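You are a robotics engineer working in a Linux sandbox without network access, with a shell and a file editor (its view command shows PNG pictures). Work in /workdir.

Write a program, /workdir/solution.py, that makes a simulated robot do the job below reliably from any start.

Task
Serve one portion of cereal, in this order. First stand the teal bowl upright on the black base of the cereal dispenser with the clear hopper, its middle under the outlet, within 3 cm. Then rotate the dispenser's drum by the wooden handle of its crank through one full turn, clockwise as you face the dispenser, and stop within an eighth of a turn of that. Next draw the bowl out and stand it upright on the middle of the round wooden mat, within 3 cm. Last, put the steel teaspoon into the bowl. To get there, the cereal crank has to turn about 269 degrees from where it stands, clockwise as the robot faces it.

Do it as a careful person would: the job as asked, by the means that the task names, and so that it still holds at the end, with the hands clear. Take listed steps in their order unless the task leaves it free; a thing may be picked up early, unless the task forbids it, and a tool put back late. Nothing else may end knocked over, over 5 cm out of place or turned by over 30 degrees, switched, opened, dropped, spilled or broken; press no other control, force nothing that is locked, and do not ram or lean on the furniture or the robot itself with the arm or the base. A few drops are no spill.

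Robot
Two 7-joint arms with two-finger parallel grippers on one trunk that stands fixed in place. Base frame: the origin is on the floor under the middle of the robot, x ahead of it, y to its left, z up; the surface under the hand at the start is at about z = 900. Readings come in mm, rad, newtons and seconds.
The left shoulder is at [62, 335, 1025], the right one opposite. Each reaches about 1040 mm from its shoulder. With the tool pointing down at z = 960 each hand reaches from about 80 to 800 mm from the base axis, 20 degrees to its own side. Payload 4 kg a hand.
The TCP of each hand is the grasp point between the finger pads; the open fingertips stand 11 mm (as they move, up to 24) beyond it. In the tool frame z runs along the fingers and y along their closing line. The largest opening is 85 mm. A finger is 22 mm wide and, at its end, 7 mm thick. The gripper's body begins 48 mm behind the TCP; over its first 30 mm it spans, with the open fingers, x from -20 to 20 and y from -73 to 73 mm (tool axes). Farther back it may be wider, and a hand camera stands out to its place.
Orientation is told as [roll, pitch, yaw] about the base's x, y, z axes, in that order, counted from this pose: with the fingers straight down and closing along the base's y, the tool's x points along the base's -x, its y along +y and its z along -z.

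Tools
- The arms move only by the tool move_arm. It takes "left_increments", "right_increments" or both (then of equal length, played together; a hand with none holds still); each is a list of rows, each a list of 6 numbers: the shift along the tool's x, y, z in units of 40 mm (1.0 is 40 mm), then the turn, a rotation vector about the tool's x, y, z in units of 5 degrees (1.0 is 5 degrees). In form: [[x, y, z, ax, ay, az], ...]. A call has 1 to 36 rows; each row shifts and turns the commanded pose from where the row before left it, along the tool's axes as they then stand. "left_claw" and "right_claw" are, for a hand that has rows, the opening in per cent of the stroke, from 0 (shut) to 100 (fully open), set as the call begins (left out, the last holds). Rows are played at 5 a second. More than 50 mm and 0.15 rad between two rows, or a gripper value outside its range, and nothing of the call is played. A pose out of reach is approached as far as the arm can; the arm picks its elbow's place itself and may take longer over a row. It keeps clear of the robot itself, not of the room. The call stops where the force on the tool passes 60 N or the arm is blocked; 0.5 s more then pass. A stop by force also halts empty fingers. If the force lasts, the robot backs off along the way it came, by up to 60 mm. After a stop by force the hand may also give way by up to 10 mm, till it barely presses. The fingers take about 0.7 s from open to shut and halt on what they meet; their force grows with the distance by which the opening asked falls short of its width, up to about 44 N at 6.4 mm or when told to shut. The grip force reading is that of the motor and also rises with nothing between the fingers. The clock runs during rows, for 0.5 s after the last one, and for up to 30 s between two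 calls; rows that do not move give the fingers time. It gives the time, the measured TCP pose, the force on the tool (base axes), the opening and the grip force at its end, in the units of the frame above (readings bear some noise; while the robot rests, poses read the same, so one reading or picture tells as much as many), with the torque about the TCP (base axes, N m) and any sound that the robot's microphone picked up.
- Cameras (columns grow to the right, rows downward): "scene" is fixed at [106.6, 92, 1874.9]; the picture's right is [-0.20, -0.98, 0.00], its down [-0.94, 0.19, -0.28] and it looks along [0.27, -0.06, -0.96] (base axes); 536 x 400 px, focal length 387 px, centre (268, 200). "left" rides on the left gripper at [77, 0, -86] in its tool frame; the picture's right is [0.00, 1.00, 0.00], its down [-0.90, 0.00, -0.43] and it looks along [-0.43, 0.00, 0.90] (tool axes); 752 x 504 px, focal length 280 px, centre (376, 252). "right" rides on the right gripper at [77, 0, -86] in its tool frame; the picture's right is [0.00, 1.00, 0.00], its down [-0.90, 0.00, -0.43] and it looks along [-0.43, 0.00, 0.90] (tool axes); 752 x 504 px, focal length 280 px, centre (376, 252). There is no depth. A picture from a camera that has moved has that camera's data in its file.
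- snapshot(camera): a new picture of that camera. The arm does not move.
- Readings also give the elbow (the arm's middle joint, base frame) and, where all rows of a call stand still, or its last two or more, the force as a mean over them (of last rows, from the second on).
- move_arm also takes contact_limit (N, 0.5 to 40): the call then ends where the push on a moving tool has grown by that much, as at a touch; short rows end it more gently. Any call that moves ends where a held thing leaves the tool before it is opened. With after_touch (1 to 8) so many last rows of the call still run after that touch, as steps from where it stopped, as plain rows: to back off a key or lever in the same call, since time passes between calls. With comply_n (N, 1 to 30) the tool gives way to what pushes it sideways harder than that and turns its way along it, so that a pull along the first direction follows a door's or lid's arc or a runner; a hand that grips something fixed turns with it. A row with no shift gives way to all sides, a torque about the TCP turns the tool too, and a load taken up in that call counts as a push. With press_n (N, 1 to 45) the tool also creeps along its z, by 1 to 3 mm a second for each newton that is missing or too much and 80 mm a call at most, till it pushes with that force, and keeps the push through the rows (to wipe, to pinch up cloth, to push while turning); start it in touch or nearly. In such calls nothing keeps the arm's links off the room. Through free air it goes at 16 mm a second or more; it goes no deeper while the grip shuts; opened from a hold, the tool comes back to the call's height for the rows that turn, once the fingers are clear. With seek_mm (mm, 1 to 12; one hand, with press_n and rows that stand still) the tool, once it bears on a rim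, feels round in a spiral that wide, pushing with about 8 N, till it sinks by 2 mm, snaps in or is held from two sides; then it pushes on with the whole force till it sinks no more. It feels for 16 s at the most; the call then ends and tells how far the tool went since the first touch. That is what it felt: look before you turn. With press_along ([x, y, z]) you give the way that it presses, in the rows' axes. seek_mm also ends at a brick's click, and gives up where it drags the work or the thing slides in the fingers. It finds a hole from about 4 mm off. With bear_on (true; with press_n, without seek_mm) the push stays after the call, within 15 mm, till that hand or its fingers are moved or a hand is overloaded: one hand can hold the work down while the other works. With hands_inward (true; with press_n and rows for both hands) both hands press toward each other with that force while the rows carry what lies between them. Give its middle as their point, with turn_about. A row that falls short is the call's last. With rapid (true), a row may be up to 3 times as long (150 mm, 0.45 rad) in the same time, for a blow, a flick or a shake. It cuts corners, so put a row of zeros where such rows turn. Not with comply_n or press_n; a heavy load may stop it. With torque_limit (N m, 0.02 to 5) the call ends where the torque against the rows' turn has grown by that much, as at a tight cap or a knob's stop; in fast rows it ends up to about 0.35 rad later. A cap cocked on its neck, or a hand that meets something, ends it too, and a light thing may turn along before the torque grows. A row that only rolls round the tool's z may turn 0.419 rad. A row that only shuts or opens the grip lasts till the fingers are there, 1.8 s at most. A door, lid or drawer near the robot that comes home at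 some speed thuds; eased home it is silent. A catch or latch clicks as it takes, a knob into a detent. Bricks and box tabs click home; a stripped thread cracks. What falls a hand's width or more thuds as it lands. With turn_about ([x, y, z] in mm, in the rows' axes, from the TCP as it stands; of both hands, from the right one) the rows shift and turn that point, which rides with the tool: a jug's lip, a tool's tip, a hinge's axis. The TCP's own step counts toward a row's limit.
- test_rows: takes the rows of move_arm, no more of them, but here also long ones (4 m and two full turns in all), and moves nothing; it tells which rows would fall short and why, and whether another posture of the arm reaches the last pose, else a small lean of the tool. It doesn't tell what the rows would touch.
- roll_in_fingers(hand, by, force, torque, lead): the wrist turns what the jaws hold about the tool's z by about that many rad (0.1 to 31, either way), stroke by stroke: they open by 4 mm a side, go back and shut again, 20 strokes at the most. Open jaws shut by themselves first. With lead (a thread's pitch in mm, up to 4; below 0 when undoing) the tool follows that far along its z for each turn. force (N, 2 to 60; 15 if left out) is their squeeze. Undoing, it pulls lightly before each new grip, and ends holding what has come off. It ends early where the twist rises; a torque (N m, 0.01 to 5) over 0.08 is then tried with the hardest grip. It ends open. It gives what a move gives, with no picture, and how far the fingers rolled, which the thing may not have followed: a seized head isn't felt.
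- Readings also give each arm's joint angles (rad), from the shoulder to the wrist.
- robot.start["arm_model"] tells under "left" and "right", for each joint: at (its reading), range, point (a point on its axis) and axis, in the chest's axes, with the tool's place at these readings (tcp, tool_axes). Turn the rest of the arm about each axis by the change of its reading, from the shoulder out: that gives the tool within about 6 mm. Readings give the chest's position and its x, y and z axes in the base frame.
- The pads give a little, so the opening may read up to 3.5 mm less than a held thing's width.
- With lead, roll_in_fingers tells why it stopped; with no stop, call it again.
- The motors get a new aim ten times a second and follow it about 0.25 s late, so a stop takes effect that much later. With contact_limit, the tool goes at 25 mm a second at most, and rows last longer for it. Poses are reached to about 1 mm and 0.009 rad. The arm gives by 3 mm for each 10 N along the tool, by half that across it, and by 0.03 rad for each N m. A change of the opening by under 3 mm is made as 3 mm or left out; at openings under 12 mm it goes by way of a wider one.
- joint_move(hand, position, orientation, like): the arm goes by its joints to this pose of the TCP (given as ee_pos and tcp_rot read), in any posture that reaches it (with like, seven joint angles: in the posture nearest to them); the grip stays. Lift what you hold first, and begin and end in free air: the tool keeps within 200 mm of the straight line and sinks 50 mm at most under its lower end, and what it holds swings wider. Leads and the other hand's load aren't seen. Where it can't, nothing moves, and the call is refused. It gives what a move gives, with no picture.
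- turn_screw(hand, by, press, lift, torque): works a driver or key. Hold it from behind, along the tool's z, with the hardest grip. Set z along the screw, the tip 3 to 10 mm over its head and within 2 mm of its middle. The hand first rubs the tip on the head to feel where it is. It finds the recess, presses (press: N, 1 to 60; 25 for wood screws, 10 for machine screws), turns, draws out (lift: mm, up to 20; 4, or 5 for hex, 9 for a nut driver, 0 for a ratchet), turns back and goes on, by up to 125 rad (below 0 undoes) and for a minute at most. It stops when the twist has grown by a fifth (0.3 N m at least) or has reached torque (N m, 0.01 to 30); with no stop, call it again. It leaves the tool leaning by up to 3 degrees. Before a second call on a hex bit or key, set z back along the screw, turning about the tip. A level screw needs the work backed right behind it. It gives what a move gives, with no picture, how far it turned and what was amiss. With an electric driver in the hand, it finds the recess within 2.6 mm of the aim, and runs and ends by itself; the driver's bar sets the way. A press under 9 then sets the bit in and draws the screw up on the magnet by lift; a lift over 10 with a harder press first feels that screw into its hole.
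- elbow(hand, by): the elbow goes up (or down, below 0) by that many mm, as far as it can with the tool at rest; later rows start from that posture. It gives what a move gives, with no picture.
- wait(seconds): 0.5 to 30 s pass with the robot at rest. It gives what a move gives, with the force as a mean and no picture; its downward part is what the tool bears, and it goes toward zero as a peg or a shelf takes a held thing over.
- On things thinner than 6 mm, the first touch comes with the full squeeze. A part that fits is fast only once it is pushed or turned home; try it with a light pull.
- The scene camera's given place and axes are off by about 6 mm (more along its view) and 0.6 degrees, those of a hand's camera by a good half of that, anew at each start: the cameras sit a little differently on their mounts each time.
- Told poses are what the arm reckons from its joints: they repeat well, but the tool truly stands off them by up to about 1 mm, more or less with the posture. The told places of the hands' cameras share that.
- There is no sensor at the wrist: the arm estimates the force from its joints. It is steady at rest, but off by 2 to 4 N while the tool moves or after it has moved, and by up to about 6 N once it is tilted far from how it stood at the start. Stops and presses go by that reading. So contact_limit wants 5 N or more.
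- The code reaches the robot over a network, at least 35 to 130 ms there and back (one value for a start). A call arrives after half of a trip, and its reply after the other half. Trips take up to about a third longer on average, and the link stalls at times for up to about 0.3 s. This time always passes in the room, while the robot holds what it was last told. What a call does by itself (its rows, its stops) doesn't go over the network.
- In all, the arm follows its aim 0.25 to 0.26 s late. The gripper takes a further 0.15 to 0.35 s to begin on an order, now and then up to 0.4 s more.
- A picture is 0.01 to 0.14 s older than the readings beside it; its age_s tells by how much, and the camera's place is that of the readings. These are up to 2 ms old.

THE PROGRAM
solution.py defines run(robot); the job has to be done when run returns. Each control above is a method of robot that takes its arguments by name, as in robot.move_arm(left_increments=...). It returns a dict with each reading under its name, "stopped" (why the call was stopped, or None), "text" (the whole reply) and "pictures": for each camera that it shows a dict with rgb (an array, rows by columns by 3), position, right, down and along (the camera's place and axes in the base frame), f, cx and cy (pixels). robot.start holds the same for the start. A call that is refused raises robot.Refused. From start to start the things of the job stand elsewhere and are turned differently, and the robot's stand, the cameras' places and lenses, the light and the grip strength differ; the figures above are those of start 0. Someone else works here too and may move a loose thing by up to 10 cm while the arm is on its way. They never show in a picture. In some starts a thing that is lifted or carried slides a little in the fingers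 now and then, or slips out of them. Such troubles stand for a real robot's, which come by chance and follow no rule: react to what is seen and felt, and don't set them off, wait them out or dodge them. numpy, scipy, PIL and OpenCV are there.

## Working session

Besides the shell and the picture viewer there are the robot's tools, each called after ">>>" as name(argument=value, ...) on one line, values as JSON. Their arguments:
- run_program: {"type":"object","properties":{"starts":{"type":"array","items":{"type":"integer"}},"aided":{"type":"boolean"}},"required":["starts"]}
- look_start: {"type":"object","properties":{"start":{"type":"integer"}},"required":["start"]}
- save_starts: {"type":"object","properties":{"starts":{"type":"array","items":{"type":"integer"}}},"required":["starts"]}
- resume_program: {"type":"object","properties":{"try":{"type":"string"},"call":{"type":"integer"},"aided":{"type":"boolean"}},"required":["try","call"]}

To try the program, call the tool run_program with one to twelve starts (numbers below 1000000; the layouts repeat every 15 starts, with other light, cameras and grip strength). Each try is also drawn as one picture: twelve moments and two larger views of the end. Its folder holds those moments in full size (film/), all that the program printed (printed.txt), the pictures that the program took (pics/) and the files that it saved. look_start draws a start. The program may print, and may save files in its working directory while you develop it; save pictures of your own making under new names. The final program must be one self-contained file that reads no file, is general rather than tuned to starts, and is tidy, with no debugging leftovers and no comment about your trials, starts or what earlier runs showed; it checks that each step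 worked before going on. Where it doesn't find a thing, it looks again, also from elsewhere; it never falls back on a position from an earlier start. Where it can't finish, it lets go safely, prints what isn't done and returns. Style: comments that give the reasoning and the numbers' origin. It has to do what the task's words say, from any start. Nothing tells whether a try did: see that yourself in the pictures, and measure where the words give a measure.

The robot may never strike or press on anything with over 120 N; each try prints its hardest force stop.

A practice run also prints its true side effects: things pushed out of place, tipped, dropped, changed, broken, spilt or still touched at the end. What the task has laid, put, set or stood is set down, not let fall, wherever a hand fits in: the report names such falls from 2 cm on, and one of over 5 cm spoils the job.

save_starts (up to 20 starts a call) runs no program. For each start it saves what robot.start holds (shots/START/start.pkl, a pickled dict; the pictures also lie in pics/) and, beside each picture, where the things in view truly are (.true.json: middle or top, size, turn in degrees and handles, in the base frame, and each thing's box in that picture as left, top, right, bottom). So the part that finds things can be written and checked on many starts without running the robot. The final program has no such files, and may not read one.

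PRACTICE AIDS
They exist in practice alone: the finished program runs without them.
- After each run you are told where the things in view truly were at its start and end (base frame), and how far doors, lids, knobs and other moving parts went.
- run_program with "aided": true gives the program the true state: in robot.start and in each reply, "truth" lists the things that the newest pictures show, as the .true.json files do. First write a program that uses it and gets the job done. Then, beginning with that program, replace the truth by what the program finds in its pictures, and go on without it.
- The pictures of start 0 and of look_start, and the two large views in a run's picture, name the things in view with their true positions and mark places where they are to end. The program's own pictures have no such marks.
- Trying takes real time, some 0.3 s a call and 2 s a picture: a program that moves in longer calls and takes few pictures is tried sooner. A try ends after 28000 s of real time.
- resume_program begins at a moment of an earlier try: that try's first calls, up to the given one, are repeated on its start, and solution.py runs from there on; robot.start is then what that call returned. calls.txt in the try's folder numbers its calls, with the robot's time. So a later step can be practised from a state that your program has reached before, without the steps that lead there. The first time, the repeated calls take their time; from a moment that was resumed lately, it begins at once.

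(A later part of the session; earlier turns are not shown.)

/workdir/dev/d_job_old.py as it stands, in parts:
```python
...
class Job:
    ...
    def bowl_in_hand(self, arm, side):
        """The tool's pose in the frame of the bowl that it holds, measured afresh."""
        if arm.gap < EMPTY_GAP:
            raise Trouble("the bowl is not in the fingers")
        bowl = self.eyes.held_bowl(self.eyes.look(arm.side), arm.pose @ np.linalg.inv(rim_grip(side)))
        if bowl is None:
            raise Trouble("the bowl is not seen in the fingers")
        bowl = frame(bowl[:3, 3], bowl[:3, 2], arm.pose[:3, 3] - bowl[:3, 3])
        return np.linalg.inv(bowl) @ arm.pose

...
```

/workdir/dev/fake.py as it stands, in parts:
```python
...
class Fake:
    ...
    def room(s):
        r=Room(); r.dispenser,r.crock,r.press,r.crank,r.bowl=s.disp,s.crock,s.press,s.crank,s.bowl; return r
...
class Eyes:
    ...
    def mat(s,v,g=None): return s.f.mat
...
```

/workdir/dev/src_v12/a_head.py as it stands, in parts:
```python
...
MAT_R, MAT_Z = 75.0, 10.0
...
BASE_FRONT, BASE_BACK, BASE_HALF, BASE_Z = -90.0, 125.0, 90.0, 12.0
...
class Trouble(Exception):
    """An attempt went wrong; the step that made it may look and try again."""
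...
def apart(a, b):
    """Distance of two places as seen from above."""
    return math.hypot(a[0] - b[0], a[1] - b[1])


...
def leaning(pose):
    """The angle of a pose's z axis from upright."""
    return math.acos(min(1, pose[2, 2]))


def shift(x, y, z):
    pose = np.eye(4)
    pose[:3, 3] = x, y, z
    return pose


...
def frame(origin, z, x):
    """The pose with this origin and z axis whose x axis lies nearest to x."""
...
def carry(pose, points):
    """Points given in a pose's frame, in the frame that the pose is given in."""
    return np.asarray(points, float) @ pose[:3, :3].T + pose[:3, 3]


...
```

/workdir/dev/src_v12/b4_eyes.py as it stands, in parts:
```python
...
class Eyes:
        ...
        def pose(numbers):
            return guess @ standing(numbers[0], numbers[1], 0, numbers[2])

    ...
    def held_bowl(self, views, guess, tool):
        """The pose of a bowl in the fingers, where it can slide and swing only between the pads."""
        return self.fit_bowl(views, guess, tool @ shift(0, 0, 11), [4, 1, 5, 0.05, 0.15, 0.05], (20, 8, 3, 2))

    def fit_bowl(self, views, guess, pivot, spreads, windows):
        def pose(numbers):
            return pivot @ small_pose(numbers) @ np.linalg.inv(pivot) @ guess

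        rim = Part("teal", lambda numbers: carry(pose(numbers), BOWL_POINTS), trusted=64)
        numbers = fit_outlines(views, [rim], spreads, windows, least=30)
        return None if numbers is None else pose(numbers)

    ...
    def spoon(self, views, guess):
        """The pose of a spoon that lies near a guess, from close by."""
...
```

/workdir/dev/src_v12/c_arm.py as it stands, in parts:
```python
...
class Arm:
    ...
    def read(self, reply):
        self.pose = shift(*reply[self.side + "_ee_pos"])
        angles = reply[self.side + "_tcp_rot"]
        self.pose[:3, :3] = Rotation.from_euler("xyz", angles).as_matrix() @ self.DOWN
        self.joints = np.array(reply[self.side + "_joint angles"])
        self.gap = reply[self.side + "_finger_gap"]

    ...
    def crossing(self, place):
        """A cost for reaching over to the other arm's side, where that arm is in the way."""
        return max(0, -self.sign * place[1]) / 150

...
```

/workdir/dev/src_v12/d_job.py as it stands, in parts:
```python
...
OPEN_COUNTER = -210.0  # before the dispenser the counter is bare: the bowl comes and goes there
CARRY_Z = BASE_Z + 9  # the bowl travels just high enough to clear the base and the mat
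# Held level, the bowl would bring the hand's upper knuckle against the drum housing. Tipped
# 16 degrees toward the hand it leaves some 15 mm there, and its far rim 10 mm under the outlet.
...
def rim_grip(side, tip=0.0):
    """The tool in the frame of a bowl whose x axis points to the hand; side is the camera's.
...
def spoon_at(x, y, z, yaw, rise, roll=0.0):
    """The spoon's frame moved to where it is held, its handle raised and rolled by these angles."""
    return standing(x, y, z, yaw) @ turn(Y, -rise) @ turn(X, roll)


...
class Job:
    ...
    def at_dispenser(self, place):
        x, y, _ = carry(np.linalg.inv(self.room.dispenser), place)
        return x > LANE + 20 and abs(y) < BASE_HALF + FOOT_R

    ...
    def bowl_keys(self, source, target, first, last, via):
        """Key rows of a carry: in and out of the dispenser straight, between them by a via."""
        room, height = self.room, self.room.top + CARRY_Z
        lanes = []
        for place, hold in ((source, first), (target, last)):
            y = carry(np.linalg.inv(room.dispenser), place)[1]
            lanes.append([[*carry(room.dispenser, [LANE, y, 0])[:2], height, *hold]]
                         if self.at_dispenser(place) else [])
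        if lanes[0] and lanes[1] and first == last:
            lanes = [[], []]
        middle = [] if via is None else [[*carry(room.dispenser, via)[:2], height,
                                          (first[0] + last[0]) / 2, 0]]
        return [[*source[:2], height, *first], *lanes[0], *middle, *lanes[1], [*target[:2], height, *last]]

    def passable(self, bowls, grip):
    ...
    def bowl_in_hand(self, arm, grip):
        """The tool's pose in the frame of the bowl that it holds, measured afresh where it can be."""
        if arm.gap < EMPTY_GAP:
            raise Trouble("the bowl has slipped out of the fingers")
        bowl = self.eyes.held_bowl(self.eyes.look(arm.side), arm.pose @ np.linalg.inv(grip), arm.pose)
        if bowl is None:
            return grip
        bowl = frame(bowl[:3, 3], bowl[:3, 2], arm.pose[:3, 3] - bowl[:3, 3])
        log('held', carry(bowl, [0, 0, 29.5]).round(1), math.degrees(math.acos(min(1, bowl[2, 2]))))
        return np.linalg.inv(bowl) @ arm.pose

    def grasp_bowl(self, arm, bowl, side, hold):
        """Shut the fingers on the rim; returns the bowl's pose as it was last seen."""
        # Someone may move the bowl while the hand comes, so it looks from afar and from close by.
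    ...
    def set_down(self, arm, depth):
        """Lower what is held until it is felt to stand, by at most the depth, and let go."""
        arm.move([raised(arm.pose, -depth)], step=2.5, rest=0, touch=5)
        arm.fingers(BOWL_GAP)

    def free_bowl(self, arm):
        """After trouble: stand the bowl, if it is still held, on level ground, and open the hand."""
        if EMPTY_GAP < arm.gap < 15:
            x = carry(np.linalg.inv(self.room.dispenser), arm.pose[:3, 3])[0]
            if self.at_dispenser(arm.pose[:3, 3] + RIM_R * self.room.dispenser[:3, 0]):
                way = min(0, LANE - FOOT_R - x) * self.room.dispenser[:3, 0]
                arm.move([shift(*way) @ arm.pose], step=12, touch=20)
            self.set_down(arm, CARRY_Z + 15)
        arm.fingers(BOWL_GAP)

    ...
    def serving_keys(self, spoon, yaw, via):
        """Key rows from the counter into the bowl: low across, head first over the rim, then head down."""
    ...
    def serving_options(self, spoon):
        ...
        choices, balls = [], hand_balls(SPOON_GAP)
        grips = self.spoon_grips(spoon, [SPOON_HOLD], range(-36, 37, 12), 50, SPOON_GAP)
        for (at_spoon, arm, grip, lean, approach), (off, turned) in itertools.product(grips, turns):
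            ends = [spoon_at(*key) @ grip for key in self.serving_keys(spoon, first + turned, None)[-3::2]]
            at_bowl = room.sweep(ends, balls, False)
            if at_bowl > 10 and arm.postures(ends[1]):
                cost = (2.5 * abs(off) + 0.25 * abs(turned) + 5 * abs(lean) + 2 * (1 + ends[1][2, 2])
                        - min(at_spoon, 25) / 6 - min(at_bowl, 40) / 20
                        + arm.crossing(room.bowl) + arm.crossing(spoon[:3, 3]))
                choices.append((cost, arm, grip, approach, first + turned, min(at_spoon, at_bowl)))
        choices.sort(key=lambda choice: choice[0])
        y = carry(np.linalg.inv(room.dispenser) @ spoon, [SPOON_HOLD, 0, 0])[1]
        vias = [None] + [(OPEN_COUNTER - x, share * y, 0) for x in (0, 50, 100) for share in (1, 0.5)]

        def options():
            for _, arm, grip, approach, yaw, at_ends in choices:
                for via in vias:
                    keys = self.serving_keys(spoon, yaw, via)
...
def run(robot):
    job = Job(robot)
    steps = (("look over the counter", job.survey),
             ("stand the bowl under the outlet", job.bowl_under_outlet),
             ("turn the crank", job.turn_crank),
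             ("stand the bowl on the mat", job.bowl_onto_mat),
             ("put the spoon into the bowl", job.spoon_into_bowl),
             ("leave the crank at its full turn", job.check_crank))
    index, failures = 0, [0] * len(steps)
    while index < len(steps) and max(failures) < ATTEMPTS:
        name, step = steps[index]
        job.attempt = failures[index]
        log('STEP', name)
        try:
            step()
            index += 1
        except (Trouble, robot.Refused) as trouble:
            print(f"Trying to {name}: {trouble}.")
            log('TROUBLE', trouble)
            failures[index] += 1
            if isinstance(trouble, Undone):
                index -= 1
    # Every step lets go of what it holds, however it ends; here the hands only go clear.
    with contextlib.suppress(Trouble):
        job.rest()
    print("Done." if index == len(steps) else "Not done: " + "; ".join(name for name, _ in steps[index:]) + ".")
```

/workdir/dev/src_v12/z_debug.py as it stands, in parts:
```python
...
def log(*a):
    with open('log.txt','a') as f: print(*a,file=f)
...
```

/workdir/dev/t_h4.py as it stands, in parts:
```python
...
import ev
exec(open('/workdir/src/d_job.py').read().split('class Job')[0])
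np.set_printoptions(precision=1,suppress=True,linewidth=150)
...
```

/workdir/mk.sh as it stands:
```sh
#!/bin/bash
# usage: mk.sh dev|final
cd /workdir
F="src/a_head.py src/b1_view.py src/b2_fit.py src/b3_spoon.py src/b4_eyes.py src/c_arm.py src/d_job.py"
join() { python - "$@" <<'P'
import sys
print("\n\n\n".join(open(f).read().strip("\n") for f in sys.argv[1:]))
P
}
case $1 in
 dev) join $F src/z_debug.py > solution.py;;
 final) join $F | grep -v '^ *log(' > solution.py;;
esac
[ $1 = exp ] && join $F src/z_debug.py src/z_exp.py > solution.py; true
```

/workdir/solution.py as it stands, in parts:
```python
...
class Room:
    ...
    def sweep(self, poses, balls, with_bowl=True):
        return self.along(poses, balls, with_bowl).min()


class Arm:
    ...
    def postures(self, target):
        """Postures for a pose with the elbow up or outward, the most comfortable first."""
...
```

```bash
cd /workdir; python - <<'E'
import re
p='src/b4_eyes.py'; s=open(p).read()
a='''        return self.fit_bowl(views, guess, tool @ shift(0, 0, 11), [4, 1, 5, 0.05, 0.15, 0.05], (20, 8, 3, 2))
'''
b='''        pads = tool @ shift(0, 0, 11)
        return self.fit_bowl(views, guess, pads, [5, 2, 12, 0.1, 0.15, 0.05], (45, 20, 8, 3, 2))
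'''
assert a in s; open(p,'w').write(s.replace(a,b))

p='src/d_job.py'; s=open(p).read()
def rep(a,b):
    global s
    assert s.count(a)==1,(s.count(a),a); s=s.replace(a,b)
rep('''CARRY_Z = BASE_Z + 9  # the bowl travels just high enough to clear the base and the mat
''','''CARRY_Z = BASE_Z + 9  # the bowl travels just high enough to clear the dispenser's base
# The mat is light. The bowl comes over it so high that no slide in the 26 mm pads makes it drag.
OVER_MAT_Z = MAT_Z + 26
''')
rep('''        return [[*source[:2], height, *first], *lanes[0], *middle, *lanes[1], [*target[:2], height, *last]]
''','''        keys = [[*source[:2], height, *first], *lanes[0], *middle, *lanes[1], [*target[:2], height, *last]]
        if not self.at_dispenser(target):
            before, end = np.array(keys[-2:])
            edge = end + (before - end) * min(1, (MAT_R + RIM_R) / apart(before, end))
            edge[2] = end[2] = room.top + OVER_MAT_Z
            keys[-1:] = edge, end
        return keys
''')
rep('''        """The tool's pose in the frame of the bowl that it holds, measured afresh where it can be."""
''','''        """The tool's pose in the frame of the bowl that it holds, measured afresh."""
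''')
rep('''        if bowl is None:
            return grip
        bowl = frame(bowl[:3, 3], bowl[:3, 2], arm.pose[:3, 3] - bowl[:3, 3])
        log('held', carry(bowl, [0, 0, 29.5]).round(1), math.degrees(math.acos(min(1, bowl[2, 2]))))
        return np.linalg.inv(bowl) @ arm.pose
''','''        if bowl is None:
            raise Trouble("the bowl is not seen in the fingers")
        grip = np.linalg.inv(frame(bowl[:3, 3], bowl[:3, 2], arm.pose[:3, 3] - bowl[:3, 3])) @ arm.pose
        log('held', carry(bowl, [0, 0, 29.5]).round(1), math.degrees(leaning(bowl)), grip[2, 3] - rim_grip(1)[2, 3])
        if grip[2, 3] - rim_grip(1)[2, 3] > 15:  # less than half of the pads is left on the wall
            raise Trouble("the bowl has slid down in the fingers")
        return grip
''')
rep('''            self.set_down(arm, CARRY_Z + 15)
''','''            self.set_down(arm, OVER_MAT_Z + 15)
''')
rep('''                        + arm.crossing(room.bowl) + arm.crossing(spoon[:3, 3]))
''','''                        + arm.crossing(room.bowl) + arm.crossing(spoon[:3, 3]) + brink(ends[0]))
''')
open(p,'w').write(s)
E
grep -n "ends = \[spoon_at" -B12 -A10 src/d_job.py
```

```text
587-                       *([*inside, room.mat[2] + z, yaw, SPOON_RISE] for z in (56, 46))]
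588-
589-    def serving_options(self, spoon):
590-        room, first = self.room, heading(spoon)
591-        # It comes from the bare counter before the dispenser, away from the counter's edge.
592-        x, y, _ = carry(room.dispenser, [OPEN_COUNTER, 0, 0]) - room.bowl
593-        inland = wrap(math.atan2(y, x) - first)
594-        turns = [(off, inland + off + laps) for off in np.radians([0, 15, -15, 30, -30, 55, -55])
595-                 for laps in (0, -2 * pi, 2 * pi) if abs(inland + off + laps) < radians(250)]
596-        choices, balls = [], hand_balls(SPOON_GAP)
597-        grips = self.spoon_grips(spoon, [SPOON_HOLD], range(-36, 37, 12), 50, SPOON_GAP)
598-        for (at_spoon, arm, grip, lean, approach), (off, turned) in itertools.product(grips, turns):
599:            ends = [spoon_at(*key) @ grip for key in self.serving_keys(spoon, first + turned, None)[-3::2]]
600-            at_bowl = room.sweep(ends, balls, False)
601-            if at_bowl > 10 and arm.postures(ends[1]):
602-                cost = (2.5 * abs(off) + 0.25 * abs(turned) + 5 * abs(lean) + 2 * (1 + ends[1][2, 2])
603-                        - min(at_spoon, 25) / 6 - min(at_bowl, 40) / 20
604-                        + arm.crossing(room.bowl) + arm.crossing(spoon[:3, 3]) + brink(ends[0]))
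605-                choices.append((cost, arm, grip, approach, first + turned, min(at_spoon, at_bowl)))
606-        choices.sort(key=lambda choice: choice[0])
607-        y = carry(np.linalg.inv(room.dispenser) @ spoon, [SPOON_HOLD, 0, 0])[1]
608-        vias = [None] + [(OPEN_COUNTER - x, share * y, 0) for x in (0, 50, 100) for share in (1, 0.5)]
609-
```

```bash
cd /workdir; python - <<'E'
p='src/d_job.py'; s=open(p).read()
def rep(a,b):
    global s
    assert s.count(a)==1,(s.count(a),a); s=s.replace(a,b)
rep('''            edge = end + (before - end) * min(1, (MAT_R + RIM_R) / apart(before, end))
''','''            edge = end + (before - end) / max(1, apart(before, end) / (MAT_R + RIM_R))
''')
rep('''            ends = [spoon_at(*key) @ grip for key in self.serving_keys(spoon, first + turned, None)[-3::2]]
            at_bowl = room.sweep(ends, balls, False)
            if at_bowl > 10 and arm.postures(ends[1]):
                cost = (2.5 * abs(off) + 0.25 * abs(turned) + 5 * abs(lean) + 2 * (1 + ends[1][2, 2])
                        - min(at_spoon, 25) / 6 - min(at_bowl, 40) / 20
                        + arm.crossing(room.bowl) + arm.crossing(spoon[:3, 3]) + brink(ends[0]))
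''','''            near, *ends = (spoon_at(*key) @ grip for key in self.serving_keys(spoon, first + turned, None)[-5::2])
            at_bowl = room.sweep(ends, balls, False)
            if at_bowl > 10 and arm.postures(ends[1]):
                # The nearer the counter's edge, the likelier a spoon that slips falls to the floor.
                outward = max(0, OPEN_COUNTER - 40 - (np.linalg.inv(room.dispenser) @ near)[0, 3])
                cost = (2.5 * abs(off) + 0.25 * abs(turned) + 5 * abs(lean) + 2 * (1 + ends[1][2, 2])
                        + outward / 20 - min(at_spoon, 25) / 6 - min(at_bowl, 40) / 20
                        + arm.crossing(room.bowl) + arm.crossing(spoon[:3, 3]))
''')
rep('''("leave the crank at its full turn", job.check_crank)''','''("check the crank once more", job.check_crank)''')
rep('''        """Key rows of a carry: in and out of the dispenser straight, between them by a via."""
''','''        """Key rows of a carry: straight in and out of the dispenser, by a via, rising before the mat."""
''')
open(p,'w').write(s)
E
cp solution.py /tmp/old_dev.py; ./mk.sh dev; (python dev/fake.py 0 1 2 3 4 5 6 7 > /tmp/fa.txt 2>&1 & python dev/fake.py 8 9 10 11 12 13 14 > /tmp/fb.txt 2>&1; wait); cat /tmp/fa.txt /tmp/fb.txt | cut -c1-260
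```

```text
== 0 Done.
   5 s 75 swings [44, 45, 45, 45] ['4 39 66', '6 32 63', '4 36 65', '4 14 74'] ['serve left [[-231, -174, 2], [-247, 89, -67]]']
== 1 Done.
   10 s 113 swings [38, 44, 45, 47] ['7 26 44', '12 32 38', '3 31 64'] ['serve left [[-229, -99, -179], [-233, 96, -76]]']
== 2 Done.
   6 s 93 swings [49, 50, 59, 65] ['2 32 62', '4 31 61'] ['serve left [[-343, -143, 166], [-266, 233, 283]]']
== 3 Done.
   6 s 85 swings [50, 51, 63, 64] ['2 32 62', '4 13 68', '4 13 68', '4 13 68', '4 13 68', '4 12 68', '4 13 68', '4 13 68', '4 13 68', '3 31 67', '2 42 72'] ['serve right [[-155, -155, -20], [-210, -78, -20], [-184, 132, -33]]']
== 4 Done.
   7 s 91 swings [49, 50, 51, 61] ['2 32 62', '4 13 68', '2 37 64'] ['serve left [[-19, -170, -32], [-210, -170, -32], [-281, 69, -85]]']
== 5 Done.
   15 s 113 swings [47, 48, 52, 56] ['6 51 57', '12 32 57', '12 32 57', '12 32 57', '4 31 63'] ['serve left [[-360, -118, -122], [-316, 228, -90]]']
== 6 Done.
   5 s 93 swings [44, 45, 47, 50] ['2 32 62', '3 36 61', '4 5 65'] ['serve left [[-199, -184, -104], [-251, -15, -89]]']
== 7 Done.
   7 s 110 swings [41, 41, 44, 45] ['2 32 62', '4 13 68'] ['serve left [[-333, -66, -101], [-287, 258, -98]]']
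== 8 Done.
   7 s 113 swings [43, 43, 48, 50] ['2 32 62', '2 36 60', '3 53 64'] ['serve right [[-219, -110, 174], [-256, 185, 284]]']
== 9 Done.
   8 s 114 swings [41, 42, 43, 44] ['2 32 62', '3 31 66'] ['serve right [[-219, -237, -171], [-260, -118, -171], [-193, 153, -65]]']
== 10 Done.
   7 s 108 swings [40, 48, 54, 62] ['2 32 61', '3 31 67'] ['serve right [[-178, -165, -144], [-244, 189, -80]]']
== 11 Done.
   7 s 100 swings [42, 42, 42, 42] ['2 32 62', '2 36 60'] ['serve right [[-340, -16, 91], [-203, 133, -59]]']
== 12 Done.
   6 s 79 swings [48, 49, 53, 58] ['2 32 62', '2 36 60'] ['serve right [[-233, -161, 82], [-310, -81, 82], [-149, 147, -51]]']
== 13 Done.
   7 s 82 swings [49, 49, 49, 51] ['2 32 62', '5 31 64', '1 55 70', '9 38 56'] ['serve left [[-201, -199, -73], [-268, 32, -85]]']
== 14 Done.
   4 s 72 swings [51, 56, 58, 58] ['2 32 62', '4 18 65', '3 28 73'] ['serve left [[-228, -360, -73], [-235, 153, -81]]']
```

```bash
cd /workdir; (JIT=100 SEED=11 python dev/fake.py 0 1 2 3 4 5 6 7 8 9 10 11 12 13 14 > /tmp/fa.txt 2>&1 & JIT=100 SEED=12 python dev/fake.py 0 1 2 3 4 5 6 7 8 9 10 11 12 13 14 > /tmp/fb.txt 2>&1; wait); cat /tmp/fa.txt /tmp/fb.txt | grep "^==\|^Try\|^Not\|Error" | tr '\n' ' ' | cut -c1-1500; cat dev/rep.py
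```

```text
== 0 Done. == 1 Done. == 2 Done. == 3 Done. == 4 Done. == 5 Done. == 6 Done. == 7 Done. == 8 Done. == 9 Done. == 10 Done. == 11 Done. == 12 Done. == 13 Done. == 14 Trying to put the spoon into the bowl: the spoon lay awkwardly and had to be laid in the open first. Not done: put the spoon into the bowl; check the crank once more. == 0 Done. == 1 Done. == 2 Done. == 3 Done. == 4 Done. == 5 Done. == 6 Done. == 7 Done. == 8 Done. == 9 Done. == 10 Done. == 11 Done. == 12 Done. == 13 Done. == 14 Trying to put the spoon into the bowl: the spoon lay awkwardly and had to be laid in the open first. Not done: put the spoon into the bowl; check the crank once more. 
"""Margins of a batch: lowest scores, largest forces."""
import sys,glob,re,numpy as np
for d in sorted(glob.glob(f'/workdir/runs/{sys.argv[1]}_*'),key=lambda p:int(p.split('start')[-1])):
    L=open(d+'/log.txt').read().split('\n'); F=[]
    for l in L:
        m=re.match(r'(\d+) (\w+) (\w+) (\w+) .* F \[(.*?)\]',l)
        if m: F.append((round(np.linalg.norm(eval(m[5]))),m[1],m[3],m[4]))
    g=lambda k,i:[l.split()[i] for l in L if l.startswith(k)]
    print(d.split('start')[-1],'F',max(F),'out',g('check the outlet',-2),'mat',g('check the mat',-2)[-1:],'near',[s[:4] for s in g('spoon near',2)],'stripe',[s[:4] for s in g('stripe',1)],'crank',[l.split('[')[-1].strip(' ]').split()[-1] for l in L if l.startswith('dispenser')])
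```

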